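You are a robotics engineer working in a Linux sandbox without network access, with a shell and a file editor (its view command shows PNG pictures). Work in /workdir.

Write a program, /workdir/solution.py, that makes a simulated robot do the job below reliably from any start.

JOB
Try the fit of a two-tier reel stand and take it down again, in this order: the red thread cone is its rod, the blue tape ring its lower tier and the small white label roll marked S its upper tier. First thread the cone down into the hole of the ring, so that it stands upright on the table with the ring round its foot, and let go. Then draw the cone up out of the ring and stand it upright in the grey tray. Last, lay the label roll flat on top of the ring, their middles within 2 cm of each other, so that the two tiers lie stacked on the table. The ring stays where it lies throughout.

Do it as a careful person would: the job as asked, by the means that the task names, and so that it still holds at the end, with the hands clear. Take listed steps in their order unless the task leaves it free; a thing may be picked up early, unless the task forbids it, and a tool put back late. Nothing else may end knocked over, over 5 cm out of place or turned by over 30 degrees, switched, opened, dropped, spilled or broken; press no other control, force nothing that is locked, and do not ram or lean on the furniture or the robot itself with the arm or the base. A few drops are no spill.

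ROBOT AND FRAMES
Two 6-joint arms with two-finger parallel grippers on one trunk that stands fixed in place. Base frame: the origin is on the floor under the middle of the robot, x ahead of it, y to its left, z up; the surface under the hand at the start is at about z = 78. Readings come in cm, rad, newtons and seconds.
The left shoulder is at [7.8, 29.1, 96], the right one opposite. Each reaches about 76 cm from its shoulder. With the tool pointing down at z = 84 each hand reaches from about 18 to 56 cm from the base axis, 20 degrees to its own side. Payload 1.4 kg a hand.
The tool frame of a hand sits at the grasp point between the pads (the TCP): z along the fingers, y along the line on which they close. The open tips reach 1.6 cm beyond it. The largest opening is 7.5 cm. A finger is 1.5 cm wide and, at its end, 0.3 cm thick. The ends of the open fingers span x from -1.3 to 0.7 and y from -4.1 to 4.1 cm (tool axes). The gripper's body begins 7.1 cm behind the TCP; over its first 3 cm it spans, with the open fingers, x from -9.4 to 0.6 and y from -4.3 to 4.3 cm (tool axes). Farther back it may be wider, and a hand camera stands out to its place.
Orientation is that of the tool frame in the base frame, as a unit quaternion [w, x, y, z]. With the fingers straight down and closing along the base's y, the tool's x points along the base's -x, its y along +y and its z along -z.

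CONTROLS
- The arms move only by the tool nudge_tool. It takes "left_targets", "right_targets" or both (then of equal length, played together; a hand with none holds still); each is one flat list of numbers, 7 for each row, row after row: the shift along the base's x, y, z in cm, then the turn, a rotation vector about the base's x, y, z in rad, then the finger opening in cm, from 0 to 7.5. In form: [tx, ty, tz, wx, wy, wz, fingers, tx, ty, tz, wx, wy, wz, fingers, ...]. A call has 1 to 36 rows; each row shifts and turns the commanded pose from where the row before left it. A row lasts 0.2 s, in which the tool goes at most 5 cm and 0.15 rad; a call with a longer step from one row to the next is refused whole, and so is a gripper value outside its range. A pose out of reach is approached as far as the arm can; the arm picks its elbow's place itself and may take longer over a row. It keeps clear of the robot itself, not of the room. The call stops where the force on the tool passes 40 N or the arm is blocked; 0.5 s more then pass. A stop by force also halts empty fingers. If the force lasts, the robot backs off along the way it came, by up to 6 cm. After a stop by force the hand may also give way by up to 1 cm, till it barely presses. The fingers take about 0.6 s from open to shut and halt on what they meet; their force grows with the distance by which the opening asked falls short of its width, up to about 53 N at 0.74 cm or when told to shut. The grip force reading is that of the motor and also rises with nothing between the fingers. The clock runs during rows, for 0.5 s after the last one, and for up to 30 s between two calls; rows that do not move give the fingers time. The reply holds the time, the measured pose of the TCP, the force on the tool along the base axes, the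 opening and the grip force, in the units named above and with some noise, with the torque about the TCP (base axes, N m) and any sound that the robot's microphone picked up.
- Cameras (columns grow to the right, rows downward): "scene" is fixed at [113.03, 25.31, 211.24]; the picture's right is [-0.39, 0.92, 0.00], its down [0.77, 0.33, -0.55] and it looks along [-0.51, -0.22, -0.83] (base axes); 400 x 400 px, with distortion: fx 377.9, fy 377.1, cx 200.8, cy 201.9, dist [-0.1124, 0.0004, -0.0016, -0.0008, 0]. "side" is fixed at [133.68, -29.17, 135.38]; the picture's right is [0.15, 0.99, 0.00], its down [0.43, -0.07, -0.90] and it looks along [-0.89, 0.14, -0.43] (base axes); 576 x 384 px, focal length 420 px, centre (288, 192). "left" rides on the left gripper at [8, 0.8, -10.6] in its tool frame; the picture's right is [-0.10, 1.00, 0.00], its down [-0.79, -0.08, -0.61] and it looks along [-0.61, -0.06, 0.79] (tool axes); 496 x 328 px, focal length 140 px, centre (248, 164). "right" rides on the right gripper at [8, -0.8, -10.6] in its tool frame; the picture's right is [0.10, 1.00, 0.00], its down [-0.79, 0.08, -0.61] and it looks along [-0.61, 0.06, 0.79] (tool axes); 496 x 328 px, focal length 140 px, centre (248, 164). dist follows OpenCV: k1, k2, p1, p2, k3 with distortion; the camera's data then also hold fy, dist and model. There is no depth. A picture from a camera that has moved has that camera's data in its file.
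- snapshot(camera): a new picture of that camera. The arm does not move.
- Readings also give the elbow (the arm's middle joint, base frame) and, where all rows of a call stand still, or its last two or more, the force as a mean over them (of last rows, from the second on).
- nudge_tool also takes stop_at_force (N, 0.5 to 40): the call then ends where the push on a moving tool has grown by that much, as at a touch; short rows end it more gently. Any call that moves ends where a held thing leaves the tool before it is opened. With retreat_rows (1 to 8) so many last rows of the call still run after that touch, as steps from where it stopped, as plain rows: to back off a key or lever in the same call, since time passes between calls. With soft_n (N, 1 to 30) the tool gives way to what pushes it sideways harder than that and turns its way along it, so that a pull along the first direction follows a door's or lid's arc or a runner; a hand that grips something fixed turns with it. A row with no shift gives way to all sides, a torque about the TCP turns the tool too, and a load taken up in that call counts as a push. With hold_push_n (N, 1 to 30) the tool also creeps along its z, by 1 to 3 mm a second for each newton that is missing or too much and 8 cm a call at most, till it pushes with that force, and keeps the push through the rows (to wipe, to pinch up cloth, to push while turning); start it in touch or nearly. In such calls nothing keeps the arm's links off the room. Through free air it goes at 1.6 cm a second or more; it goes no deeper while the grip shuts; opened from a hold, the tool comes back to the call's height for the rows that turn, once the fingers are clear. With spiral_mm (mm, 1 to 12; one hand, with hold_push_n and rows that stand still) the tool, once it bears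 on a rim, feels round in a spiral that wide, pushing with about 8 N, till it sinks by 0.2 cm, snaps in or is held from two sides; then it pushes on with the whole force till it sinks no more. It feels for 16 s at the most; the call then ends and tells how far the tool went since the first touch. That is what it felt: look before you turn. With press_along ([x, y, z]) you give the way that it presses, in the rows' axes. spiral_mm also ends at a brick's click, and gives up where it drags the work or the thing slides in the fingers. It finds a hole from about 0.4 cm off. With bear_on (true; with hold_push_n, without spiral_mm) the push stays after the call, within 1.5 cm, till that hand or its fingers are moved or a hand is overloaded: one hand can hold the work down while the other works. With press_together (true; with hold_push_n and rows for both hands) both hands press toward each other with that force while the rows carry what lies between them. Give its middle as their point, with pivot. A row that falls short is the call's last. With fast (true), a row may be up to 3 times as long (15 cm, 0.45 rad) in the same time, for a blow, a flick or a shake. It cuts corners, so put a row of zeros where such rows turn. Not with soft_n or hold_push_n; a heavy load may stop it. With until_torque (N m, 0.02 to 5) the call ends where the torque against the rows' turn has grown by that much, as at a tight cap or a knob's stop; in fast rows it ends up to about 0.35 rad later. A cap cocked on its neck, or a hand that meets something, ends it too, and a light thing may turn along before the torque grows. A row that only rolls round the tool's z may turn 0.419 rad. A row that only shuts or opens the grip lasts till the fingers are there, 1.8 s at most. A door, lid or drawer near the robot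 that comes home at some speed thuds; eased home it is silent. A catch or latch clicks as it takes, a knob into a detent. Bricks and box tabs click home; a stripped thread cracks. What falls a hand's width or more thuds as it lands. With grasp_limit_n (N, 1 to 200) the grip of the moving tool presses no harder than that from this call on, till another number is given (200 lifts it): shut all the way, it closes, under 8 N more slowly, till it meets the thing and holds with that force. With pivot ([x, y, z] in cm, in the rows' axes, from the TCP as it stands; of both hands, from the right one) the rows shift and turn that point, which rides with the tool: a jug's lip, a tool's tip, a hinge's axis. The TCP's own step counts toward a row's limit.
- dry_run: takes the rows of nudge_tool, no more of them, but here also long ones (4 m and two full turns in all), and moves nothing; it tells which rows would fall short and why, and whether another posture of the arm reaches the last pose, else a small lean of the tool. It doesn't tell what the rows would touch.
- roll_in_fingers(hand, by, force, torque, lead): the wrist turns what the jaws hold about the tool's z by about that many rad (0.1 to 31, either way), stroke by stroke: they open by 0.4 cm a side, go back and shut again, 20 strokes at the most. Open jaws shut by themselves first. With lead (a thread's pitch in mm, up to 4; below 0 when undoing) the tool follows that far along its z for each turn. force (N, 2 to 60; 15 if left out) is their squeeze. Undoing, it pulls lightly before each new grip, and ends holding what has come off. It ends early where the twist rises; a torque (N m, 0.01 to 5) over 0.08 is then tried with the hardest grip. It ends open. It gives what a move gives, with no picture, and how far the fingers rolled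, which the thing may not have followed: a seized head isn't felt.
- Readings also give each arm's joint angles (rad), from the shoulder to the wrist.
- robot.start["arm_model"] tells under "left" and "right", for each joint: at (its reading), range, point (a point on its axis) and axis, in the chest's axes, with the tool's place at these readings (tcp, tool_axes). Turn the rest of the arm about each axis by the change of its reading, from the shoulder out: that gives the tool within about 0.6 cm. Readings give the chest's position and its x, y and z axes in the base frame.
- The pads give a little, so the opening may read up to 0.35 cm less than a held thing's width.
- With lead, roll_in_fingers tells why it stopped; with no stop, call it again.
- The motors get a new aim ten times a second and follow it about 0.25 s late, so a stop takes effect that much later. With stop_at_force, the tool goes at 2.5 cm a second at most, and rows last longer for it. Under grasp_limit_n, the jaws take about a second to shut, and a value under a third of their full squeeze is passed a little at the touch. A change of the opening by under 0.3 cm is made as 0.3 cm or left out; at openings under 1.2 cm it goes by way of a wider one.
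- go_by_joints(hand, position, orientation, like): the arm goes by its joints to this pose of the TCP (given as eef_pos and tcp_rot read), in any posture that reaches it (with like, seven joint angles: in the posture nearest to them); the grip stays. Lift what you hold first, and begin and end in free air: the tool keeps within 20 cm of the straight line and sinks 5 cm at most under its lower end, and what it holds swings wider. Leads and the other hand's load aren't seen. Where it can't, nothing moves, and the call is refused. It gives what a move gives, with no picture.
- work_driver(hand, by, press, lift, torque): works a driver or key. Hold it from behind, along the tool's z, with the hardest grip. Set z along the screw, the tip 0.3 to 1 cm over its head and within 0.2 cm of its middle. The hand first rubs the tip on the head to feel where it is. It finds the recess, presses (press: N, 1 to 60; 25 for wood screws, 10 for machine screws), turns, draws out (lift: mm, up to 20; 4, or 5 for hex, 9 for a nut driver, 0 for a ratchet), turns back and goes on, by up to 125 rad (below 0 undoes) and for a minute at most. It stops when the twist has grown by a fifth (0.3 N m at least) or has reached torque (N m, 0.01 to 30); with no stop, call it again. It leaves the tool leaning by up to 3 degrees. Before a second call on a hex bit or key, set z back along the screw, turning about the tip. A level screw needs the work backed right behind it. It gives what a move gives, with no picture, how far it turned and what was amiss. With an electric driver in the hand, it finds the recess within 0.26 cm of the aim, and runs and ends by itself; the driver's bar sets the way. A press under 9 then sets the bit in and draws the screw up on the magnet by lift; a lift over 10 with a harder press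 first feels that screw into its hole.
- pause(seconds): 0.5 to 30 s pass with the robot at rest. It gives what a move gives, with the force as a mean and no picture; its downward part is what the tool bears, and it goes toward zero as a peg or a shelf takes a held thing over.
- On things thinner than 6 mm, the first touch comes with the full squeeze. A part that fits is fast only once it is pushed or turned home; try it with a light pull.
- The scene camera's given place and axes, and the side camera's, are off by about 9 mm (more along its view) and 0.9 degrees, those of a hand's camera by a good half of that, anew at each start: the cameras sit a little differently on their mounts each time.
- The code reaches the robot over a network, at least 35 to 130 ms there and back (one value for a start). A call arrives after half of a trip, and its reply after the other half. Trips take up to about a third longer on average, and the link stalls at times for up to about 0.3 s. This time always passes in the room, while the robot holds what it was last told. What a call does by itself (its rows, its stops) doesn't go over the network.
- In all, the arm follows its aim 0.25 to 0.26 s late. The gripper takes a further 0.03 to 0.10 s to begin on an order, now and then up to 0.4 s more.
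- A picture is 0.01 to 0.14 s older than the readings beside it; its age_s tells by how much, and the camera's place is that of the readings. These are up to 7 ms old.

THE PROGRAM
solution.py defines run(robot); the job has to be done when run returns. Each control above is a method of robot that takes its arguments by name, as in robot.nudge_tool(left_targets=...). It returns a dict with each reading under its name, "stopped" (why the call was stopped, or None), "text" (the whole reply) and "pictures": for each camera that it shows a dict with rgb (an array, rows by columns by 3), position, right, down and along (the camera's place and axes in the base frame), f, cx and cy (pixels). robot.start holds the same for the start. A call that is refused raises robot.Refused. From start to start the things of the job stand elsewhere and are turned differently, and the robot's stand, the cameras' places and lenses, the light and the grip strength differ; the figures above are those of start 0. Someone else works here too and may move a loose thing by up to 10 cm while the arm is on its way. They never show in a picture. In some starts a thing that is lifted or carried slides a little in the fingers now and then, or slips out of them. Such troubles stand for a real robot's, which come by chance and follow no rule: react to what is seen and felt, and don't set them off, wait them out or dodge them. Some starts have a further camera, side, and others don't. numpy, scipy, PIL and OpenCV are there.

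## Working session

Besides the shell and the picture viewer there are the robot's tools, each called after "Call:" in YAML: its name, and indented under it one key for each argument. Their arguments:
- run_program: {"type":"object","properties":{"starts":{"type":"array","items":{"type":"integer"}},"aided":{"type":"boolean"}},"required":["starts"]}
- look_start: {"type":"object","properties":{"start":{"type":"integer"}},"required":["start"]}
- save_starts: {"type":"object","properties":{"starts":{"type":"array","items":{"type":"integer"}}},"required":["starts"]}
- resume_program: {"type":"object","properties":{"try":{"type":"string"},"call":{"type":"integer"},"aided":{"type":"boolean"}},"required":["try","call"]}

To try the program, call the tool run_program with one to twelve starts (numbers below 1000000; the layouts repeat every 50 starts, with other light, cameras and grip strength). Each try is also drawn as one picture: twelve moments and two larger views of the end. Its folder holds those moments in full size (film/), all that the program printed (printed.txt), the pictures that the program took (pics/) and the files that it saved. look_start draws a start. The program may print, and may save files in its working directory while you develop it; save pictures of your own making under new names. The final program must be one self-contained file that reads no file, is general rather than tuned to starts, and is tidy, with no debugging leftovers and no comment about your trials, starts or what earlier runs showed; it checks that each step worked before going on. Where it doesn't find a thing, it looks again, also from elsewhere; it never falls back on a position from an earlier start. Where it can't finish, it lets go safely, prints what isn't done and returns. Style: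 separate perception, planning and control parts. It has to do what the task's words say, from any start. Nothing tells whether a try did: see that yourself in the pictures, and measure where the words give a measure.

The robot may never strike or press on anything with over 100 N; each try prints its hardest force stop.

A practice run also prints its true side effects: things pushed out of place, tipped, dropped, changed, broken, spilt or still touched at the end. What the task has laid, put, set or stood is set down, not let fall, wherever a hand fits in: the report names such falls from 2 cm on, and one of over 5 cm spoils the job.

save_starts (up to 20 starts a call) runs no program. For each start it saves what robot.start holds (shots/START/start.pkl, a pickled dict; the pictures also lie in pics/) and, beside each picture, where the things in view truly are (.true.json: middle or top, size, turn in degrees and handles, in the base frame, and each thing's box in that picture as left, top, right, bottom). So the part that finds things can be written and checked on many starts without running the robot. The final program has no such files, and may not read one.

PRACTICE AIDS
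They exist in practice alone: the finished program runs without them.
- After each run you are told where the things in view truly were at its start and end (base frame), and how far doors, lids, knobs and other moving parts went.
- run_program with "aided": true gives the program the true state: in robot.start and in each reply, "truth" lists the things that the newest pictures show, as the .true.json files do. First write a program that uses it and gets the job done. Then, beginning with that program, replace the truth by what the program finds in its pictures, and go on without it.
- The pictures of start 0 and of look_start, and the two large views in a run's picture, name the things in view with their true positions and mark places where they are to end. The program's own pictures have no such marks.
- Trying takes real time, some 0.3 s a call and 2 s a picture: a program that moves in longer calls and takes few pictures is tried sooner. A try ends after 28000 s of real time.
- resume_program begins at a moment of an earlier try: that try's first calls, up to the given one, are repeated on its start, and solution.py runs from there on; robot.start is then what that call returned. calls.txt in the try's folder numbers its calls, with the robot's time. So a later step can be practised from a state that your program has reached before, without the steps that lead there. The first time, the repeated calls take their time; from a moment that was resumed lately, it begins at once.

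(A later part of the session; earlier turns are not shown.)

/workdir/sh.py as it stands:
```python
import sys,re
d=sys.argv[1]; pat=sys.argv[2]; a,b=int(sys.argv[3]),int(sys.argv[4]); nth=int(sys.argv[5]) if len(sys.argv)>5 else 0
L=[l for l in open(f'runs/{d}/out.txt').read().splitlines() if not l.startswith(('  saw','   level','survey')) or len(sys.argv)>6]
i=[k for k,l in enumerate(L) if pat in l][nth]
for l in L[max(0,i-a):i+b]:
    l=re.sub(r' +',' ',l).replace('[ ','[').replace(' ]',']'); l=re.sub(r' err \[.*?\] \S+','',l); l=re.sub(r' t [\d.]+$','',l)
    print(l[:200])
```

```bash
cd /workdir && cat src/c_plan.py src/d_control.py src/z_debug.py build.sh probe.sh summ.py
```

```text
# ---------------------------------------------------------------------------------------------- planning

TOOL_DOWN = np.diag([-1.0, 1.0, -1.0])
WRIST_IN_TOOL = np.array([-4.4, 0.0, -24.0])
SHOULDER_OFFSET, SHOULDER_Z = 2.0, 96.0
WRIST_REACH = 50.4                       # from the shoulder, with the elbow still a little bent
TILTS = np.radians(np.arange(24, 57))    # of the tool, outward from straight down
TRAVEL_Z = 98.0
CLEARANCE = 1.4                          # under a carried thing
CONE_GRIP_HEIGHT = 7.4
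ROLL_GRIP_OPENING = 5.2
FINGER_SPAN_IN_HOLE = 2.0


class ArmPlanner:
    """Poses for one arm. The tool leans away from the arm's base, so that the fingers close level."""

    def __init__(self, base, eye):
        self.base, self.eye = level(np.array(base, float)), eye

    def outward(self, place):
        return unit(level(place - self.base))

    def pose(self, position, tilt):
        outward = self.outward(position)
        return Pose(position, turn(np.arctan2(outward[1], outward[0]) * UP) @ turn([0.0, -tilt, 0.0]) @ TOOL_DOWN)

    def polar(self, distance, bearing, z, tilt):
        return self.pose(self.base + [distance * np.cos(bearing), distance * np.sin(bearing), z], tilt)

    def reaches(self, pose):
        wrist = self.eye.reading_for(pose).apply(WRIST_IN_TOOL)
        return np.hypot(norm(level(wrist - self.base)) - SHOULDER_OFFSET, wrist[2] - SHOULDER_Z) < WRIST_REACH

    def tilt_for(self, positions):
        """The least tilt with which the hand reaches all these positions."""
        return next((tilt for tilt in TILTS if all(self.reaches(self.pose(p, tilt)) for p in positions)), TILTS[-1])

    def lookout(self, place, back=11.0, z=TRAVEL_Z):
        position = at_height(place - back * self.outward(place), z)
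        return self.pose(position, max(self.tilt_for([position]), np.radians(30)))

    def cone_grip(self, cone, tilt):
        return self.pose(cone.position + CONE_GRIP_HEIGHT * cone.axis + 0.2 * self.outward(cone.position), tilt)

    def roll_grip(self, roll, tilt):
        """One finger in the core hole, as deep as its wedge allows, and the other outside the wall."""
        depth, corner_ahead = finger_in_hole(tilt)
        hole = roll.apply([0.0, 0.0, ROLL_HEIGHT])
        axes = turn(turn_between(UP, roll.axis)) @ self.pose(hole, tilt).axes
        corner = hole - depth * roll.axis + corner_ahead * np.cross(axes[:, 1], roll.axis)
        return Pose(corner - axes @ [FINGER_FACE, -(ROLL_GRIP_OPENING / 2 + 0.1), FINGER_TIP], axes)

    def carrying(self, grip, foot, tilt):
        """The tool pose that brings a held thing's foot to this place; grip is its pose in the tool frame.

        The thing is kept upright, unless the place is only reached with a little more tilt.
        """
        axes = self.pose(foot, tilt).axes
        slant = turn_between(axes @ grip.axis, UP)
        axes = turn(unit(slant) * np.clip(norm(slant) - 0.02, 0.0, 0.3)) @ axes
        for _ in range(15):
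            pose = Pose(foot - axes @ grip.position, axes)
            if self.reaches(pose):
                break
            axes = axes @ turn([0.0, -0.015, 0.0])
        return pose


def finger_in_hole(tilt):
    """How deep the lowest corner of a tilted finger goes into the roll's hole, and how far ahead of its middle."""
    depths = np.arange(0.6, 1.9, 0.05)
    z, _, slope_x = FINGER_SECTIONS.T
    rise, out = np.array([[np.sin(tilt), np.cos(tilt)], [np.cos(tilt), -np.sin(tilt)]]) @ [FINGER_FACE - slope_x, FINGER_TIP - z]
    behind, ahead = depths * np.tan(tilt), np.maximum.accumulate(np.interp(depths, rise, out))
    last = np.flatnonzero(behind + ahead < FINGER_SPAN_IN_HOLE)[-1]
    return depths[last], (behind[last] - ahead[last]) / 2 - 0.08


def carry_height(thing, start, end, poses):
    """The lowest height of a carried thing's foot that clears all that stands along its way."""
    way = level(start + np.linspace(0, 1, 40)[:, None] * (end - start))
    top = TABLE_Z
    for other, pose in poses.items():
        local = np.abs(pose.inverse().apply(way + pose.position[2] * UP)[:, :2])
        if other.is_round:
            gap = np.linalg.norm(local, axis=1) - other.radius
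        else:
            gap = np.linalg.norm(np.maximum(local - TRAY_HALF, 0.0), axis=1)
        if other is not thing and gap.min() < thing.radius + 2.5:
            top = max(top, pose.position[2] + other.height)
    return top + CLEARANCE


def eased_shares(distance, angle, step):
    """Shares of a move for its rows, with a gentle start and end."""
    for count in range(1, 200):
        weights = np.minimum(np.minimum(np.arange(count) + 1, count - np.arange(count)), 3)
        shares = weights / weights.sum()
        if shares.max() * distance <= step and shares.max() * angle <= 0.1:
            break
    return shares


# ----------------------------------------------------------------------------------------------- control

FREE_STEP, CARRY_STEP, FINE_STEP = 3.5, 1.8, 0.6  # cm in a row
GUARD_FORCE = 28.0
MOST_ROWS = 36
JOINT_SLACK = 4.5  # how far the command may run ahead before the hand begins to follow
TOUCH_STALL = 1.3  # and how far once it has followed, before that counts as a touch
FIRST_LEG, LONGEST_LEG = 1.5, 6.0
ATTEMPTS = 8


class Hand:
    """One arm with its gripper and camera. Its poses are true ones, not those that the motors read."""

    def __init__(self, robot, side):
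        self.robot, self.side = robot, side
        self.reading, self.width = self.read(robot.start)
        self.eye = HandEye(robot.start["pictures"][side], self.reading)
        base = np.array(robot.start["arm_model"][side]["point"][0]) + robot.start["chest position"]
        self.plan = ArmPlanner(base, self.eye)
        self.opening = FULL_OPENING
        self.lead = np.zeros(6)  # of the command over the reading: the joints are soft and stick
        self.held = self.grip = None

    def read(self, reply):
        w, x, y, z = reply[self.side + "_tcp_rot"]
        pose = Pose(reply[self.side + "_eef_pos"], Rotation.from_quat([x, y, z, w]).as_matrix())
        return pose, reply[self.side + "_gripper_width"]

    @property
    def tool(self):
        return self.eye.true_pose(self.reading)

    @property
    def load(self):
        """The pose of the held thing."""
        return self.tool @ self.grip

    def way_to(self, reading):
        return np.append(reading.position - self.reading.position, turn_vector(reading.axes @ self.reading.axes.T))

    def send(self, steps, **options):
        """Play these shifts and turns of the command."""
        rows = [float(value) for step in steps for value in (*step, self.opening)]
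        try:
            reply = self.robot.nudge_tool(**{self.side + "_targets": rows}, **options)
        except self.robot.Refused as refusal:
            raise Setback(str(refusal))
        reading, self.width = self.read(reply)
        moved = self.way_to(reading)
        self.eye.drift(norm(moved[:3]), norm(moved[3:]))
        self.reading = reading
        limit = np.array([1.8] * 3 + [0.06] * 3)
        self.lead = np.zeros(6) if reply["stopped"] else np.clip(self.lead + np.sum(steps, 0) - moved, -limit, limit)
        trace(" send", np.sum(steps, 0)[:3], "moved", moved[:3], "lead", self.lead[:3], "F", reply[self.side + "_wrist_force"], "w", self.width, reply[self.side + "_grasp_force"], reply["stopped"] or "", {k: v for k, v in reply.items() if "sound" in k or "heard" in k} or "", "t", reply["time_s"])  #DBG
        if self.held and reply[self.side + "_grasp_force"] < 5.0:
            thing, self.held = self.held, None
            raise Setback(f"the {thing.name} has slipped out of the fingers")
        if reply["stopped"]:
            raise Setback(reply["stopped"])

    def move(self, goal, step=FINE_STEP):
        """Go straight to a pose. A short move counts on the joints' lag staying as it is."""
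        way = self.way_to(self.eye.reading_for(goal))
        if norm(way[:3]) > 6.0 and not self.held:
            way -= self.lead
        steps = eased_shares(norm(way[:3]), norm(way[3:]), step)[:, None] * way
        options = {"stop_at_force": GUARD_FORCE} if step <= FINE_STEP else {}
        for first in range(0, len(steps), MOST_ROWS):
            self.send(steps[first:first + MOST_ROWS], **options)

    def guide(self, goal_now, back, stride, gate=0.0, tolerance=np.inf):
        """Feed the hand along a line to a goal in short moves, correcting sideways in each.

        goal_now gives the goal anew before each move, and back is the line's direction from it. The hand passes
        the gate, a distance before the goal, only when it is within the tolerance of the line. Where it meets
        something it eases off. Returns how far it has stayed short.
        """
        stall, most_stall = 0.0, JOINT_SLACK
        for _ in range(30):
            goal = goal_now()
            offset = self.tool.position - goal.position
            to_go = offset @ back
            aside = norm(offset - to_go * back)
            trace("guide to_go", to_go, "aside", aside, "stall", stall)  #DBG
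            if to_go < 0.15:
                return 0.0
            target = max(to_go - min(stride, max(0.6, 0.6 * abs(to_go - gate), gate - to_go + 0.6)), 0.0)
            if aside > tolerance and to_go > gate - 0.35:
                target = max(target, min(gate, to_go))
            before = self.tool.position
            self.move(goal.shifted(target * back))
            asked, made = to_go - target, (before - self.tool.position) @ back
            if asked > 0.1 and made > 0.6 * asked:
                stall, most_stall = 0.0, TOUCH_STALL
            else:
                stall += asked - made
            if stall > most_stall:
                self.move(self.tool.shifted(0.8 * stall * back))
                trace("touch at", to_go - made)  #DBG
                return to_go - made
        raise Setback("the hand does not come into line")

    def lift(self, height):
        """Go straight up, in short moves while the joints take up their slack."""
        goal = self.tool.shifted(height * UP)
        if self.guide(lambda: goal, -UP, 1.2, gate=height) > 1.0:
            raise Setback("the hand does not rise")

    def travel(self, goal):
        """Take the empty hand to a pose, over all that stands on the table."""
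        if self.tool.position[2] < TRAVEL_Z - 3.0 and norm(level(goal.position - self.tool.position)) > 8.0:
            self.move(self.plan.lookout(self.tool.position, back=3.0), CARRY_STEP)
        self.move(goal, FREE_STEP)

    def set_fingers(self, opening, **options):
        self.opening = opening
        self.send(np.zeros((3, 6)), **options)

    def picture(self):
        picture = self.robot.snapshot(camera=self.side)["pictures"][self.side]
        self.reading = self.eye.reading_of(picture)
        return picture

    def view(self):
        view = View(self.picture())
        view.camera = self.eye.camera(self.reading)
        return view.behind([self.tool.apply(part) for part in gripper_parts(self.width)])

    def calibrate(self):
        """Hold the fingers up against the wall to see how the camera sits."""
        for bearing, tilt in ((0.0, 70), (-0.2, 80), (0.2, 62)):
            self.travel(self.plan.polar(42.0, bearing, 104.0, np.radians(tilt)))
            self.eye.calibrate(self.picture(), self.width)
            if self.eye.is_calibrated:
                return
        raise Failure(f"the {self.side} camera does not show the fingers")

    def park(self):
        self.travel(self.plan.polar(27.0, np.sign(self.plan.base[1]) * 0.5, 103.0, np.radians(20)))


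class Job:
    def __init__(self, robot):
        self.robot = robot
        self.left, self.right = Hand(robot, "left"), Hand(robot, "right")
        self.table = Table()
        self.fixed_cameras = [name for name in ("side", "scene") if name in robot.start["pictures"]]
        for name in self.fixed_cameras:
            self.table.survey(robot.start["pictures"][name], THINGS)

    # Looking

    def look(self, hand, *wanted):
        """Take a picture with a hand's camera. Returns the things seen, and whether each stands upright."""
        view = hand.view()
        if hand.held:
            self.table.poses[hand.held] = hand.load
        seen = self.table.observe(view, hand.eye, hand.reading, wanted, hand.held)
        if hand.held in seen:
            hand.grip = hand.tool.inverse() @ self.table.poses[hand.held]
        trace_look(self, hand, view, seen)  #DBG
        return seen

    def seek(self, hand, thing, *others):
        """Bring a thing into view of the empty hand, from elsewhere if need be. Returns what the hand then sees."""
        for bearing in (None, None, 0.0, -0.45, 0.45, -0.9, 0.9):
            if bearing is not None:
                hand.travel(hand.plan.polar(32.0, bearing, 104.0, np.radians(25)))
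            elif thing in self.table.poses:
                hand.travel(hand.plan.lookout(self.table.poses[thing].position))
            seen = self.look(hand, thing, *others)
            if thing in seen:
                return seen
            self.table.poses.pop(thing, None)
            for name in self.fixed_cameras:
                self.table.survey(self.robot.snapshot(camera=name)["pictures"][name], [thing])
        raise Failure(f"the {thing.name} was not found")

    def watch(self, hand, thing):
        """The pose of a thing that the hand is closing in on."""
        before = self.table.poses[thing].position
        if thing not in self.look(hand, thing):
            raise Setback(f"the {thing.name} is out of sight")
        if norm(self.table.poses[thing].position - before) > 2.5:
            raise Setback(f"the {thing.name} has moved")
        return self.table.poses[thing]

    # Picking up

    def pick(self, hand, thing, tilt):
        outward = hand.plan.outward(self.table.poses[thing].position)
        if thing is CONE:
            opening, force, widths, grip_for = FULL_OPENING, 30.0, (4.2, 6.4), hand.plan.cone_grip
            back, distance, gate, tolerance, short = unit(UP - outward), 9.0, 5.5, 0.45, 1.0
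        else:
            opening, force, widths, grip_for = ROLL_GRIP_OPENING, 45.0, (2.8, 4.6), hand.plan.roll_grip
            back = unit(self.table.poses[thing].axis - np.tan(tilt - np.radians(21)) * outward)
            distance, gate, tolerance, short = 6.5, finger_in_hole(tilt)[0] + 0.5, 0.2, 0.4
        hand.set_fingers(opening)
        hand.move(grip_for(self.table.poses[thing], tilt).shifted(distance * back), CARRY_STEP)
        if hand.guide(lambda: grip_for(self.watch(hand, thing), tilt), back, 2.5, gate, tolerance) > short:
            raise Setback(f"the fingers do not get round the {thing.name}")
        hand.set_fingers(0.0, grasp_limit_n=force)
        if not widths[0] < hand.width < widths[1]:
            raise Setback(f"the grip missed the {thing.name}")
        hand.held, hand.grip = thing, hand.tool.inverse() @ self.table.poses[thing]
        self.look(hand)

    # Setting down

    def carry(self, hand, base, tilt):
        """Lift the load just clear of what stands along the way, and take it over the base in short legs."""
        z, leg = TABLE_Z, FIRST_LEG
        for _ in range(30):
            foot, place = hand.load.position, self.table.poses[base].position
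            way = level(place - foot)
            if norm(way) < 1.0:
                return
            z = max(z, carry_height(hand.held, foot, place, self.table.poses))
            if foot[2] < z - 0.8:
                hand.lift(z - foot[2])
                leg = FIRST_LEG
            else:
                hand.move(hand.plan.carrying(hand.grip, at_height(foot + min(leg, norm(way)) * unit(way), z), tilt))
                leg = min(2 * leg, LONGEST_LEG)
            self.look(hand, base)
        raise Setback(f"the hand does not get over the {base.name}")

    def lower(self, hand, base, tilt):
        """Lower the load into or onto the middle of the base."""
        gate, tolerance = {RING: (RING_HEIGHT + 0.5, 0.17) if hand.held is CONE else (0.7, 0.3), TRAY: (3.0, 1.0)}[base]

        def goal_now():
            before = self.table.poses[base].position
            is_seen = base in self.look(hand, base)
            place = self.table.poses[base].position
            floor = self.table.floor_under(hand.held, place)
            if norm(place - before) > 2.5 or (not is_seen and hand.load.position[2] > floor + gate + 0.3):
                raise Setback(f"the {base.name} is not where it was")
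            return hand.plan.carrying(hand.grip, at_height(place, floor), tilt)

        if hand.guide(goal_now, UP, 1.5, gate, tolerance) > 1.2:
            raise Setback(f"the {hand.held.name} does not come down")

    def let_go(self, hand, thing):
        """Open the fingers and draw them clear of a thing."""
        hand.held = None
        if thing is ROLL:
            hand.set_fingers(ROLL_GRIP_OPENING)
            hand.lift(2.5)
        else:
            hand.set_fingers(FULL_OPENING)
            hand.move(hand.tool.shifted(-5.0 * hand.tool.axis))
        hand.move(hand.tool.shifted(4.0 * UP - 4.0 * hand.plan.outward(hand.tool.position)), CARRY_STEP)

    def is_placed(self, thing, base, seen):
        offset = self.table.poses[base].inverse().apply(self.table.poses[thing].position)[:2]
        room = TRAY_HALF - CONE_RADIUS if base is TRAY else np.full(2, 0.9)
        trace("placed?", seen[thing], offset)  #DBG
        return seen[thing] and bool(np.all(np.abs(offset) < room))

    def put(self, hand, thing, base):
        """Take a thing and set it down in or on a base, till it is seen to stand there."""
        is_set_down = is_troubled = False
        for _ in range(ATTEMPTS):
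            try:
                if is_troubled and hand.held:
                    hand.lift(1.5)
                    self.look(hand, base)
                elif is_troubled:
                    self.let_go(hand, thing)
                is_troubled = False
                if not hand.held:
                    if base not in self.table.poses:
                        self.seek(hand, base)
                    seen = self.seek(hand, thing, base)
                    if is_set_down and self.is_placed(thing, base, seen):
                        return
                    is_set_down = False
                    grip_height = CONE_GRIP_HEIGHT if thing is CONE else ROLL_HEIGHT
                    tilt = hand.plan.tilt_for([at_height(self.table.poses[t].position, TABLE_Z + grip_height + 5.0)
                                               for t in (thing, base)])
                    trace("== put", thing.name, base.name, "tilt", np.degrees(tilt))  #DBG
                    self.pick(hand, thing, tilt)
                self.carry(hand, base, tilt)
                self.lower(hand, base, tilt)
                self.let_go(hand, thing)
                is_set_down = True
            except Setback as setback:
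                trace("!! SETBACK", setback)  #DBG
                is_troubled = True
        raise Failure(f"the {thing.name} could not be set down at the {base.name}")

    def thread_cone(self):
        self.right.park()
        self.left.calibrate()
        self.put(self.left, CONE, RING)

    def stow_cone(self):
        self.put(self.left, CONE, TRAY)
        self.left.park()

    def stack_roll(self):
        self.right.calibrate()
        self.put(self.right, ROLL, RING)
        self.right.park()


def run(robot):
    job = Job(robot)
    job.thread_cone()
    job.stow_cone()
    job.stack_roll()


# ================= development harness
import pickle, os, traceback
np.set_printoptions(precision=2, suppress=True, linewidth=200)
_F = open("out.txt", "w"); _LOG = []; _TRUTH = {}
_NAMES = {"thread cone": "thread cone", "tape ring": "masking tape", "label roll": "label roll", "tray": "sorting tray"}
def trace(*a):
    print(*[round(float(x), 2) if isinstance(x, (float, np.floating)) else x for x in a], file=_F, flush=True)
def trace_look(job, hand, view, seen):
    txt = []
    for t, st in seen.items():
        p = job.table.poses[t]; tr = _TRUTH.get(_NAMES[t.name])
        s = f"{t.name.split()[-1]}{'' if st else '*'} {p.position}"
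        if not st: s += f" ax{np.degrees(p.axis[:2]).round(1)}"
        if tr: s += f" T{tr.get('centre', tr.get('top'))[:2]} z{tr.get('foot_top_z', [0])[0]} t{tr.get('tilt')}"
        txt.append(s)
    trace(f"LOOK {len(_LOG)} {hand.side} tcp", hand.tool.position, "err", np.degrees(hand.eye.error[:3]).round(1), hand.eye.error[3], " | ".join(txt))
    im = np.ascontiguousarray(view.rgb[..., ::-1].astype(np.uint8)); im = cv2.resize(im, None, fx=2, fy=2, interpolation=cv2.INTER_CUBIC)
    for t in seen:
        p = job.table.poses[t]
        for u in view.project(p.apply(t.outline(p.inverse().apply(view.camera.position))[:, :3])):
            if abs(u).max() < 2000: cv2.circle(im, (int(u[0] * 2 + 1), int(u[1] * 2 + 1)), 1, (0, 255, 0), -1)
    cv2.imwrite(f"ov{len(_LOG):03d}.jpg", im[:480, 96:-96])
class _Proxy:
    def __init__(s, r): s._r = r; s.start = r.start; s.Refused = r.Refused; s._note(r.start)
    def _note(s, r):
        for t in r.get("truth", []): _TRUTH[t["name"]] = t
    def __getattr__(s, n):
        def f(**k):
            r = getattr(s._r, n)(**k); _LOG.append((n, k, r)); s._note(r); return r
        return f
_run = run
def run(robot):
    try: _run(_Proxy(robot))
    except Exception: traceback.print_exc(file=_F); print(traceback.format_exc().splitlines()[-1][:200])
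    finally: _F.flush(); pickle.dump((robot.start, _LOG), open("log.pkl", "wb"))
#!/bin/bash
cd /workdir
if [ "$1" = final ]; then cat src/a_head.py src/b_percept.py src/c_plan.py src/d_control.py | grep -v '#DBG' > solution.py
else cat src/a_head.py src/b_percept.py src/c_plan.py src/d_control.py src/z_debug.py > solution.py; fi
python3 -m py_compile solution.py
#!/bin/bash
cd /workdir; cat src/a_head.py src/b_percept.py src/c_plan.py src/d_control.py $1 src/z_debug.py > solution.py; python3 -m py_compile solution.py
import sys,glob,pickle,re,numpy as np
def summ(d):
    st,log=pickle.load(open(d+'/log.pkl','rb'))
    txt=open(d+'/out.txt').read().splitlines()
    ev=[l for l in txt if l.startswith(('!!','==','placed','Traceback','<run','mount')) or 'stopped in' in l]
    T={}; ring=[]
    for t in st.get('truth',[]): T[t['name']]=t
    for n,k,r in log:
        for t in r.get('truth',[]):
            T[t['name']]=t
            if t['name']=='masking tape': ring.append(t['centre'][:2])
    out=[]
    for l in ev:
        if l.startswith('=='): out.append('T'+l.split()[-1].split('.')[0])
        elif l.startswith('mount'): out.append('m'+l.split()[-1])
        elif l.startswith('placed'): out.append('P'+re.sub(r'\s+',' ',l[7:]).replace('True','+').replace('False','-').replace(' ',''))
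        elif l.startswith('!!'): out.append('!'+l[11:70])
        elif 'stopped in' in l: pass
        else: out.append(l[:100])
    s=''
    if ring:
        ring=np.array(ring); s+=' ringmove %.1f'%np.linalg.norm(ring-ring[0],axis=1).max()
        if 'label roll' in T: s+=' roll-ring %.1f z%.1f t%s'%(np.linalg.norm(np.array(T['label roll']['centre'][:2])-ring[-1]),T['label roll']['centre'][2],T['label roll']['tilt'])
    print(d.split('/')[-1],len(log),s,' '.join(out))
for a in sys.argv[1:]:
    for d in sorted(glob.glob(f'runs/{a}_*'),key=lambda x:int(x.split('start')[1])): summ(d)
```

```bash
cd /workdir && ./build.sh && sed -n 228,250p src/b_percept.py
```

```text
            pixels = view.project(points)
            miss = np.sum((pixels - edges) * normal, 1)
            pull = np.stack([np.sum((view.project(points + 0.01 * e) - pixels) * normal, 1) / 0.01
                             for e in np.eye(3)], 1)
            jacobian = np.hstack([pull, np.cross(local, pull @ pose.axes)])
            weight = 1 / (1 + (miss / (0.25 * reach)) ** 2) / (0.5 * reach) ** 2
            covariance = np.linalg.inv(jacobian.T @ (jacobian * weight[:, None]) + np.diag(spread ** -2))
            change -= covariance @ (jacobian.T @ (weight * miss) + change / spread ** 2)
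            pose = Pose(guess.position + change[:3], guess.axes @ turn(change[3:]))
    return Fit(pose, covariance, np.sum(np.abs(miss) < 0.9) / in_view.sum(), in_view.mean())


def in_work_area(place):
    return bool(np.all((place[:2] > WORK_AREA[0]) & (place[:2] < WORK_AREA[1])))


def colour_patches(view, channel, ratio, height, width):
    """Places on the table of the patches in which one colour channel prevails and that are of a likely size."""
    others = np.delete(view.smooth, channel, 2).max(2)
    mask = (view.smooth[..., channel] > ratio * others + 6) & (view.hidden == 0)
    mask = cv2.morphologyEx(mask.astype(np.uint8), cv2.MORPH_CLOSE, np.ones((3, 3), np.uint8))
    count, labels, stats, _ = cv2.connectedComponentsWithStats(mask)
    places = []
```

Call:
run_program:
  starts: [1,3,5,6,7,8,9,10,20]
  aided: true

```text
start 1: the program ran to its end; ended at 239 s after 227 calls; force stops 0; side effects: none; picture: runs/011_start1/film.png
truly, at the start (base frame, cm): thread cone middle [42.7, 18.3, 83.9], turned 44.0 degrees; olive table leaf top [51.5, -3.0, 78.0], turned -90.0 degrees; label tray top [60.9, 36.9, 78.4], turned 18.0 degrees; label roll middle [52.2, -19.4, 80.9], turned -22.0 degrees; masking tape middle [57.9, -1.6, 79.2], turned -90.0 degrees
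truly, at the end (base frame, cm): thread cone middle [55.6, 35.1, 84.3], turned 68.0 degrees; olive table leaf top [51.5, -3.0, 78.0], turned -90.0 degrees; label tray top [60.9, 36.9, 78.4], turned 18.0 degrees; label roll middle [57.6, -1.4, 83.4], turned 0.0 degrees; masking tape middle [57.7, -1.4, 79.2], turned -90.0 degrees; sorting tray middle [60.9, 36.9, 80.0], turned 18.0 degrees

start 3: the program ran to its end; ended at 193 s after 180 calls; force stops 0; side effects: none; picture: runs/011_start3/film.png
truly, at the start (base frame, cm): thread cone middle [39.0, 13.6, 83.9], turned 15.0 degrees; olive table leaf top [46.5, -8.0, 78.0], turned -90.0 degrees; label tray top [48.8, 31.8, 78.4], turned 152.0 degrees; label roll middle [50.1, -21.3, 80.9], turned -22.0 degrees; masking tape middle [45.6, -2.6, 79.2], turned -90.0 degrees; sorting tray middle [48.8, 31.8, 80.0], turned 152.0 degrees
truly, at the end (base frame, cm): thread cone middle [48.7, 31.9, 84.3], turned 48.0 degrees; olive table leaf top [46.5, -8.0, 78.0], turned -90.0 degrees; label tray top [48.8, 31.8, 78.4], turned 152.0 degrees; label roll middle [45.4, -2.5, 83.4], turned 1.0 degrees; masking tape middle [45.5, -2.6, 79.2], turned -90.0 degrees; sorting tray middle [48.8, 31.8, 80.0], turned 152.0 degrees

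start 5: the program ran to its end; ended at 307 s after 327 calls; force stops 0; side effects: none; picture: runs/011_start5/film.png
truly, at the start (base frame, cm): thread cone middle [46.3, 8.0, 83.9], turned -89.0 degrees; olive table leaf top [51.5, -8.0, 78.0], turned -90.0 degrees; label tray top [57.7, 26.3, 78.4], turned 89.0 degrees; label roll middle [52.7, -20.3, 80.9], turned 164.0 degrees; masking tape middle [61.1, 6.2, 79.2], turned -90.0 degrees; sorting tray middle [57.7, 26.3, 80.0], turned 89.0 degrees
truly, at the end (base frame, cm): thread cone middle [57.9, 26.3, 84.3], turned -64.0 degrees; olive table leaf top [51.5, -8.0, 78.0], turned -90.0 degrees; label tray top [57.7, 26.3, 78.4], turned 89.0 degrees; label roll middle [62.3, 6.5, 83.4], turned -170.0 degrees; masking tape middle [61.1, 6.2, 79.2], turned -90.0 degrees; sorting tray middle [57.7, 26.3, 80.0], turned 89.0 degrees; shirt back panel middle [79.0, -14.1, 78.3], its own corners [[69.4, 14.8, 78.3], [70.0, -42.5, 78.2], [73.8, -40.6, 78.4], [81.1, 2.0, 78.5]], 57% lying open; looped cloth scrap middle [81.0, 28.7, 78.5]; bundle ticket middle [81.6, 31.9, 78.0], its own corners [[78.0, 33.5, 78.0], [79.1, 29.0, 78.0], [85.1, 30.4, 78.0], [84.1, 34.9, 78.0]], 100% lying open; shirt back panel middle [87.6, -12.3, 78.0], its own corners [[67.9, 16.2, 78.0], [70.4, -42.3, 78.0], [105.4, -38.6, 78.0], [102.6, 16.3, 78.0]], 100% lying open; shirt back panel middle [87.3, -13.2, 78.2], its own corners [[68.4, 14.3, 78.2], [69.8, -41.2, 78.2], [104.6, -38.8, 78.2], [97.6, 6.3, 78.3]], 100% lying open; shirt back panel middle [87.9, -13.9, 78.1], its own corners [[69.2, 15.6, 78.1], [70.1, -44.2, 78.0], [105.4, -41.1, 78.0], [103.1, 14.2, 78.1]], 100% lying open
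<run_path>.Failure: the label roll could not be set down at the tape ring

start 6: the program ran to its end; ended at 203 s after 205 calls; force stops 0; side effects: none; picture: runs/011_start6/film.png
truly, at the start (base frame, cm): thread cone middle [38.2, 8.0, 83.9], turned -129.0 degrees; olive table leaf top [46.5, -3.0, 78.0], turned -90.0 degrees; label tray top [52.0, 13.4, 78.4], turned -86.0 degrees; label roll middle [38.0, -23.8, 80.9], turned -125.0 degrees; masking tape middle [55.8, -7.1, 79.2], turned -90.0 degrees; sorting tray middle [52.0, 13.4, 80.0], turned -86.0 degrees
truly, at the end (base frame, cm): thread cone middle [52.2, 13.4, 84.3], turned -114.0 degrees; olive table leaf top [46.5, -3.0, 78.0], turned -90.0 degrees; label tray top [52.0, 13.4, 78.4], turned -86.0 degrees; label roll middle [55.7, -7.0, 83.4], turned -107.0 degrees; masking tape middle [55.7, -7.1, 79.2], turned -90.0 degrees; sorting tray middle [52.0, 13.4, 80.0], turned -86.0 degrees

start 7: the program ran to its end; ended at 232 s after 209 calls; force stops 0; side effects: none; picture: runs/011_start7/film.png
truly, at the start (base frame, cm): thread cone middle [46.1, -2.1, 83.9], turned 12.0 degrees; olive table leaf top [51.5, -13.0, 78.0], turned -90.0 degrees; label tray top [48.4, 21.0, 78.4], turned -20.0 degrees; label roll middle [45.3, -29.3, 80.9], turned -81.0 degrees; masking tape middle [60.3, -7.3, 79.2], turned -90.0 degrees; sorting tray middle [48.4, 21.0, 80.0], turned -20.0 degrees
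truly, at the end (base frame, cm): thread cone middle [48.2, 21.2, 84.3], turned 42.0 degrees; olive table leaf top [51.5, -13.0, 78.0], turned -90.0 degrees; label tray top [48.4, 21.0, 78.4], turned -20.0 degrees; label roll middle [60.6, -7.3, 83.4], turned -62.0 degrees; masking tape middle [60.3, -7.3, 79.2], turned -90.0 degrees; sorting tray middle [48.4, 21.0, 80.0], turned -20.0 degrees

start 8: the program ran to its end; ended at 187 s after 187 calls; force stops 0; side effects: none; picture: runs/011_start8/film.png
truly, at the start (base frame, cm): thread cone middle [52.7, 6.1, 83.9], turned -104.0 degrees; olive table leaf top [46.5, -13.0, 78.0], turned -90.0 degrees; label tray top [54.4, 26.7, 78.4], turned -106.0 degrees; label roll middle [37.7, -25.5, 80.9], turned -92.0 degrees; masking tape middle [57.0, -7.6, 79.2], turned -90.0 degrees; sorting tray middle [54.4, 26.7, 80.0], turned -106.0 degrees
truly, at the end (base frame, cm): thread cone middle [54.2, 27.0, 84.3], turned -76.0 degrees; olive table leaf top [46.5, -13.0, 78.0], turned -90.0 degrees; label tray top [54.4, 26.7, 78.4], turned -106.0 degrees; label roll middle [57.2, -7.7, 83.4], turned -78.0 degrees; masking tape middle [56.9, -7.6, 79.2], turned -90.0 degrees; sorting tray middle [54.4, 26.7, 80.0], turned -106.0 degrees

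start 9: the program ran to its end; ended at 145 s after 150 calls; force stops 0; side effects: red cone is still touched; picture: runs/011_start9/film.png
truly, at the start (base frame, cm): thread cone middle [36.3, 4.7, 83.9], turned -151.0 degrees; olive table leaf top [46.5, -8.0, 78.0], turned -90.0 degrees; label tray top [55.8, 33.4, 78.4], turned -33.0 degrees; label roll middle [48.3, -34.0, 80.9], turned -170.0 degrees; masking tape middle [55.8, -11.2, 79.2], turned -90.0 degrees; sorting tray middle [55.8, 33.4, 80.0], turned -33.0 degrees
truly, at the end (base frame, cm): thread cone middle [58.4, 33.9, 100.7], turned -105.0 degrees; olive table leaf top [46.5, -8.0, 78.0], turned -90.0 degrees; label tray top [55.8, 33.4, 78.4], turned -33.0 degrees; label roll middle [48.3, -34.0, 80.9], turned -170.0 degrees; masking tape middle [55.8, -11.2, 79.2], turned -90.0 degrees; sorting tray middle [55.8, 33.4, 80.0], turned -33.0 degrees; looped cloth scrap middle [76.0, 28.7, 78.5]; bundle ticket middle [76.6, 31.9, 78.0], its own corners [[73.0, 33.5, 78.0], [74.1, 29.0, 78.0], [80.1, 30.4, 78.0], [79.1, 34.9, 78.0]], 100% lying open
<run_path>.Failure: the thread cone could not be set down at the tray

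start 10: the program ran to its end; ended at 184 s after 180 calls; force stops 0; side effects: none; picture: runs/011_start10/film.png
truly, at the start (base frame, cm): thread cone middle [41.9, -0.9, 83.9], turned 107.0 degrees; olive table leaf top [51.5, -8.0, 78.0], turned -90.0 degrees; label tray top [55.0, 31.9, 78.4], turned 28.0 degrees; label roll middle [58.2, -24.6, 80.9], turned 101.0 degrees; masking tape middle [53.1, 2.9, 79.2], turned -90.0 degrees; sorting tray middle [55.0, 31.9, 80.0], turned 28.0 degrees
truly, at the end (base frame, cm): thread cone middle [55.1, 32.1, 84.3], turned 151.0 degrees; olive table leaf top [51.5, -8.0, 78.0], turned -90.0 degrees; label tray top [55.0, 31.9, 78.4], turned 28.0 degrees; label roll middle [53.1, 2.7, 83.4], turned 131.0 degrees; masking tape middle [53.1, 2.9, 79.2], turned -90.0 degrees; sorting tray middle [55.0, 31.9, 80.0], turned 28.0 degrees

start 20: the program ran to its end; ended at 218 s after 206 calls; force stops 0; side effects: none; picture: runs/011_start20/film.png
truly, at the start (base frame, cm): thread cone middle [33.2, 12.2, 83.9], turned -78.0 degrees; olive table leaf top [41.5, -13.0, 78.0], turned -90.0 degrees; label tray top [50.0, 17.0, 78.4], turned -90.0 degrees; label roll middle [47.2, -39.2, 80.9], turned 94.0 degrees; masking tape middle [42.5, -16.4, 79.2], turned -90.0 degrees; sorting tray middle [50.0, 17.0, 80.0], turned -90.0 degrees; shirt back panel middle [69.0, -19.1, 78.3], its own corners [[59.4, 9.8, 78.3], [60.0, -47.5, 78.2], [63.8, -45.6, 78.4], [71.1, -3.0, 78.5]], 57% lying open
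truly, at the end (base frame, cm): thread cone middle [50.0, 17.1, 84.3], turned -61.0 degrees; olive table leaf top [41.5, -13.0, 78.0], turned -90.0 degrees; label tray top [50.0, 17.0, 78.4], turned -90.0 degrees; label roll middle [42.7, -16.6, 83.4], turned 118.0 degrees; masking tape middle [42.3, -16.2, 79.2], turned -90.0 degrees; sorting tray middle [50.0, 17.0, 80.0], turned -90.0 degrees
```

```bash
cd /workdir && python3 summ.py 011
```

```text
011_start1 227  ringmove 0.3 roll-ring 0.1 z83.4 t0 m0.96 T46 P+[0.66-0.43] T36 !the tray is not where it was P+[-0.5-0.33] m0.98 T38 !the label roll has moved T30 P+[-0.17-0.1]
011_start3 180  ringmove 0.1 roll-ring 0.1 z83.4 t0 m0.97 T24 P+[-0.260.04] T24 P+[0.310.07] m0.99 T24 P+[-0.10.12]
011_start5 327  ringmove 0.0 roll-ring 1.2 z83.4 t0 m0.97 T36 P+[-0.370.21] T32 P+[0.060.12] m0.96 T53 P+[0.960.08] T49 !the label roll is out of sight T48 !the label roll is out of sight T49 !the label roll is out of sight T49 !the label roll is out of sight T48 !the label roll is out of sight T48 !the label roll is out of sight T48 !the label roll is out of sight Traceback (most recent call last): <run_path>.Failure: the label roll could not be set down at the tape ring
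011_start6 205  ringmove 0.1 roll-ring 0.1 z83.4 t0 m0.94 T43 P+[-0.240.07] T40 P+[0.070.14] m0.97 T26 !the label roll has slipped out of the fingers T24 P+[-0.010.03]
011_start7 209  ringmove 0.0 roll-ring 0.3 z83.4 t0 m0.97 T49 P+[-0.170.01] T49 P+[0.7-0.09] m0.98 T36 !the label roll has slipped out of the fingers T28 P+[0.18-0.12]
011_start8 187  ringmove 0.1 roll-ring 0.3 z83.4 t0 m0.96 T46 P+[-0.340.2] T41 P+[0.10.59] m0.95 T32 P+[0.25-0.13]
011_start9 150  ringmove 0.0 roll-ring 24.0 z80.9 t0 m0.99 T52 P+[0.54-0.52] T45 !the tray is not where it was !the tray is not where it was !the tray is not where it was !the tray is not where it was !the tray is not where it was !the tray is not where it was !the tray is not where it was !the tray is not where it was Traceback (most recent call last): <run_path>.Failure: the thread cone could not be set down at the tray
011_start10 180  ringmove 0.0 roll-ring 0.2 z83.4 t0 m0.95 T25 P+[-0.220.13] T24 P+[-0.130.1] m0.92 T27 P+[0.05-0.35]
011_start20 206  ringmove 0.3 roll-ring 0.6 z83.4 t0 m0.92 T35 P+[0.41-0.83] T32 P+[-0.14-0.45] m0.94 T24 !the label roll has moved T24 P+[0.26-0.42]
```

```bash
cd /workdir && python3 sh.py 011_start9 'SETBACK' 22 14 0 1 | cut -c1-260
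```

```text
 level [-0.15 -0.14 -0.02] sd [0.18 0.58 0.58] chi 0.3
LOOK 107 left tcp [55.87 0.58 91.12] cone* [55.85 0.59 83.68] ax[-1. 0.7] T[55.9, 1.4] z83.8 t0 | ring [55.7 -11.9 78.] T[55.8, -11.2] z78.0 t0
 send [0.38 5.97 -0.28] moved [0.35 6.02 -0.17] lead [-0.92 1.57 0.09] F [4.7, -2.3, -1.5] w 5.42 30.8
 saw thread cone [56.21 6.65 83.44] lean 1.7 sup 0.94 seen 0.78
LOOK 109 left tcp [56.17 6.64 90.89] cone* [56.21 6.65 83.44] ax[-1.6 0.6] T[56.2, 7.3] z83.6 t0
 send [0.46 5.97 -0.04] moved [0.73 5.79 0.33] lead [-1.18 1.75 -0.29] F [2.2, -1.2, -1.9] w 5.42 30.5
 saw thread cone [56.83 12.51 83.7] lean 1.2 sup 0.99 seen 0.78
LOOK 111 left tcp [56.86 12.48 91.14] cone* [56.83 12.51 83.7] ax[-1.2 0.3] T[56.9, 13.0] z83.9 t0
 send [0.33 5.99 -0.3] moved [0.31 5.82 -0.2] lead [-1.16 1.8 -0.38] F [5.8, -1.2, -1.5] w 5.42 30.0
 saw thread cone [57.11 18.36 83.42] lean 1.0 sup 1.00 seen 0.78
LOOK 113 left tcp [57.15 18.32 90.86] cone* [57.11 18.36 83.42] ax[-1. 0.1] T[57.1, 18.6] z83.6 t0
 send [0.32 6. -0.02] moved [0.27 6.02 0.08] lead [-1.1 1.78 -0.48] F [3.4, -0.2, -1.6] w 5.42 30.0
 saw thread cone [57.33 24.34 83.43] lean 0.8 sup 1.00 seen 0.78
LOOK 115 left tcp [57.39 24.32 90.88] cone* [57.33 24.34 83.43] ax[-0.8 0.] T[57.4, 24.5] z83.7 t0
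 send [0.36 5.99 -0.03] moved [0.35 5.97 0.04] lead [-1.09 1.79 -0.55] F [-1.7, -0.4, -2.9] w 5.42 30.2
 saw thread cone [57.7 30.32 83.4] lean 1.3 sup 1.00 seen 0.78
LOOK 117 left tcp [57.71 30.29 90.85] cone* [57.7 30.32 83.4] ax[-1.3 -0.2] T[57.8, 30.2] z83.7 t0
 send [0.31 3.86 0.] moved [0.28 3.8 0.83] lead [-1.07 1.8 -1.38] F [-1.4, -1.5, -1.6] w 5.42 30.4
 saw thread cone [58.1 34.08 84.17] lean 2.1 sup 1.00 seen 0.78
LOOK 119 left tcp [58. 34.05 91.62] cone* [58.1 34.08 84.17] ax[-2.1 -0.2] T[58.2, 33.9] z84.4 t1
 saw thread cone [58.11 34.08 84.17] lean 2.2 sup 1.00 seen 0.78
LOOK 120 left tcp [58. 34.05 91.62] cone* [58.11 34.08 84.17] ax[-2.2 -0.2] T[58.2, 33.9] z84.4 t1
!! SETBACK the tray is not where it was
guide to_go 1.5 aside 0.0 stall 0.0
 send [0. 0. 0.6] moved [-0.09 0.03 0.19] lead [-0.98 1.77 -0.97] F [-2.8, -1.0, -3.7] w 5.42 30.4
guide to_go 1.31 aside 0.09 stall 0.41
 send [0.09 -0.03 0.79] moved [0.28 0. 0.61] lead [-1.17 1.74 -0.79] F [-2.1, -0.3, -3.0] w 5.42 30.5
guide to_go 0.7 aside 0.2 stall 0.0
 send [-0.19 -0.03 0.7] moved [-0.3 0. 0.05] lead [-1.06 1.71 -0.14] F [-3.2, -0.5, -4.6] w 5.42 30.5
guide to_go 0.65 aside 0.11 stall 0.65
 send [0.11 -0.03 0.65] moved [0.21 0.03 0.85] lead [-1.17 1.66 -0.35] F [2.7, -0.3, -2.9] w 5.42 29.9
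guide to_go -0.2 aside 0.12 stall 0.0
 saw thread cone [58.23 34.09 85.79] lean 2.4 sup 0.99 seen 0.78
LOOK 125 left tcp [58.09 34.08 93.24] cone* [58.23 34.09 85.79] ax[-2.4 -0.1] T[58.3, 33.9] z85.9 t1
 saw thread cone [58.23 34.09 85.79] lean 2.5 sup 0.99 seen 0.78
LOOK 126 left tcp [58.09 34.08 93.25] cone* [58.23 34.09 85.79] ax[-2.5 -0.1] T[58.3, 33.9] z85.9 t1
```

```bash
cd /workdir && python3 sh.py 011_start5 'placed' 42 14 2 0 | cut -c1-260; cat sh.py ovc.py
```

```text
LOOK 174 right tcp [59.73 9.04 87.43] cone [57.59 27.16 78.4] T[57.9, 26.3] z78.4 t0 | roll* [60.75 7.12 80.93] ax[1.2 -0.6] T[62.1, 6.5] z80.8 t2 | ring [60.77 7.03 78.] T[61.1, 6.2] z78.0 t0
guide to_go 0.49 aside 0.06 stall 0.0
 send [0.01 -0.06 -0.49] moved [0.02 -0.05 -0.29] lead [0.98 0.94 0.01] F [4.5, 2.6, -0.4] w 3.39 48.1
 saw thread cone [57.62 27.26 78.36] lean 2.1 sup 0.91 seen 0.75
 level [-0.04 2.01 -0.76] sd [0.27 2.34 2.04] chi 0.85
 saw label roll [60.71 7.03 80.66] lean 1.2 sup 0.66 seen 0.69
 saw tape ring [60.74 7.03 78.03] lean 0.0 sup 0.92 seen 0.31
 level [0.03 0.01 -0.05] sd [0.13 0.65 0.63] chi 0.03
LOOK 176 right tcp [59.75 9. 87.11] cone [57.59 27.24 78.4] T[57.9, 26.3] z78.4 t0 | roll* [60.71 7.03 80.65] ax[1. -0.7] T[62.2, 6.4] z80.5 t1 | ring [60.75 7.03 78.] T[61.1, 6.2] z78.0 t0
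guide to_go 0.21 aside 0.06 stall 0.2
 send [0.04 0.03 -0.21] moved [0.14 -0.02 0.03] lead [0.88 0.99 -0.22] F [6.3, 4.7, -0.1] w 3.39 47.4
 saw thread cone [57.65 27.27 78.4] lean 3.3 sup 0.95 seen 0.72
 level [0. 3.16 -0.95] sd [0.27 2.27 1.98] chi 2.29
 saw label roll [60.78 7.07 80.65] lean 1.0 sup 0.70 seen 0.71
 saw tape ring [60.78 7.01 78.05] lean 0.1 sup 0.98 seen 0.30
 level [0.05 0.04 -0.11] sd [0.13 0.67 0.64] chi 0.13
LOOK 178 right tcp [59.87 9.04 87.09] cone [57.57 27.09 78.4] T[57.9, 26.3] z78.4 t0 | roll* [60.78 7.07 80.63] ax[0.9 -0.5] T[62.3, 6.5] z80.5 t1 | ring [60.79 7.02 78.] T[61.1, 6.2] z78.0 t0
guide to_go 0.18 aside 0.05 stall 0.44
 send [0.04 -0.04 -0.18] moved [-0.03 -0. -0.06] lead [0.95 0.96 -0.34] F [-3.8, -3.5, -0.7] w 3.39 47.1
 saw thread cone [57.59 27.17 78.28] lean 1.6 sup 0.97 seen 0.71
 level [-0.12 1.48 -0.61] sd [0.26 2.4 2.07] chi 0.63
 saw label roll [60.78 7.07 80.56] lean 0.8 sup 0.72 seen 0.71
 saw tape ring [60.75 7.02 77.99] lean 0.0 sup 0.90 seen 0.31
 level [-0.01 -0. -0.04] sd [0.12 0.64 0.63] chi 0.02
LOOK 180 right tcp [59.85 9.07 87.02] cone [57.57 27.15 78.4] T[57.9, 26.3] z78.4 t0 | roll* [60.78 7.07 80.57] ax[0.8 -0.2] T[62.3, 6.5] z80.5 t1 | ring [60.74 7.02 78.] T[61.1, 6.2] z78.0 t0
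guide to_go 0.11 aside 0.06 stall 0.56
 send [0. 0. 0.] moved [0.29 0.18 0.46] lead [0.66 0.78 -0.8] F [-2.8, -2.3, 0.1] w 5.19 0.1
guide to_go 2.5 aside 0.0 stall 0.0
 send [0. 0. 0.6] moved [0.18 0.15 0.49] lead [0.48 0.63 -0.69] F [-3.4, -3.0, -1.0] w 5.19 0.1
guide to_go 2.01 aside 0.23 stall 0.0
 send [-0.18 -0.15 1.09] moved [-0.18 -0.22 0.06] lead [0.48 0.7 0.34] F [0.7, 0.3, -2.6] w 5.19 0.0
guide to_go 1.95 aside 0.07 stall 1.03
 send [0. 0.07 1.15] moved [0.08 0.03 1.14] lead [0.4 0.74 0.35] F [3.1, 3.8, -1.0] w 5.19 0.0
guide to_go 0.81 aside 0.09 stall 0.0
 send [-0.08 0.04 0.81] moved [0. 0.04 0.86] lead [0.32 0.74 0.3] F [3.2, 1.5, -1.8] w 5.19 0.0
guide to_go -0.05 aside 0.08 stall 0.0
 send [-3.24 -2.35 4.] moved [-3.14 -2.25 4.51] lead [0.22 0.65 -0.21] F [7.4, 5.6, 1.0] w 5.19 0.0
 send [-2.43 -1.76 3.45] moved [-2.62 -1.62 4.58] lead [0.41 0.51 -1.34] F [-10.4, -6.8, -3.1] w 5.19 0.1
 send [-2.79 -4.48 -1.13] moved [-2.78 -4.53 -1.45] lead [0.4 0.56 -1.02] F [-8.7, -6.2, -3.4] w 5.19 0.1
 saw label roll [62.3 7.01 79.89] lean 0.3 sup 0.93 seen 1.00
 saw tape ring [61.13 6.73 77.48] lean 0.5 sup 0.98 seen 0.53
LOOK 189 right tcp [51.73 0.9 97.77] roll [61.8 6.64 80.45] T[62.3, 6.5] z80.5 t0 | ring [60.84 6.56 78.] T[61.1, 6.2] z78.0 t0
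placed? True [0.96 0.08]
== put label roll tape ring tilt 49.0
 send [0. 0. 0.] moved [-0.02 -0.01 0.06] lead [0.41 0.57 -1.07] F [-3.0, -0.9, -3.2] w 5.19 0.1
 send [5.25 5.5 -4.42] moved [5.48 5.18 -4.08] lead [0.19 0.89 -1.42] F [-0.2, -0.6, 1.4] w 5.19 0.1
 saw label roll [61.98 7.25 80.27] lean 0.4 sup 0.80 seen 1.00
 level [-0.18 0.28 -0.28] sd [0.15 0.66 0.74] chi 0.22
LOOK 192 right tcp [57.18 6.05 93.93] roll [61.91 7.16 80.45] T[62.3, 6.5] z80.5 t0
guide to_go 8.4 aside 1.04 stall 0.0
 send [0.53 1.58 -2.13] moved [0.38 1.65 -2.05] lead [0.34 0.82 -1.5] F [-6.8, -5.5, -1.0] w 5.19 0.1
 saw label roll [62.01 7.28 80.4] lean 0.4 sup 0.74 seen 1.00
 level [-0.05 0.25 -0.28] sd [0.14 0.65 0.71] chi 0.21
LOOK 194 right tcp [57.56 7.73 91.91] roll [61.93 7.22 80.45] T[62.3, 6.5] z80.5 t0
guide to_go 6.06 aside 0.14 stall 0.0
 send [1.09 0.56 -2.18] moved [1.13 0.75 -2.08] lead [0.3 0.63 -1.61] F [-6.2, -4.7, -1.0] w 5.19 0.1
import sys,re
d=sys.argv[1]; pat=sys.argv[2]; a,b=int(sys.argv[3]),int(sys.argv[4]); nth=int(sys.argv[5]) if len(sys.argv)>5 else 0
L=[l for l in open(f'runs/{d}/out.txt').read().splitlines() if not l.startswith(('  saw','   level','survey')) or len(sys.argv)>6]
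i=[k for k,l in enumerate(L) if pat in l][nth]
for l in L[max(0,i-a):i+b]:
    l=re.sub(r' +',' ',l).replace('[ ','[').replace(' ]',']'); l=re.sub(r' err \[.*?\] \S+','',l); l=re.sub(r' t [\d.]+$','',l)
    print(l[:200])
import sys,cv2,numpy as np
ims=[]
x0,y0,x1,y1=150,0,650,420
for a in sys.argv[1:]:
    d,i=a.split(':'); 
    for j in i.split(','):
        im=cv2.imread(f'runs/{d}/ov{int(j):03d}.jpg')[y0:y1,x0:x1].copy(); cv2.putText(im,d[4:]+' '+j,(5,20),0,0.6,(0,255,255),2); ims.append(im)
cols=3
while len(ims)%cols: ims.append(ims[0]*0)
cv2.imwrite("v/c.png",np.vstack([np.hstack(ims[j:j+cols]) for j in range(0,len(ims),cols)]))
```

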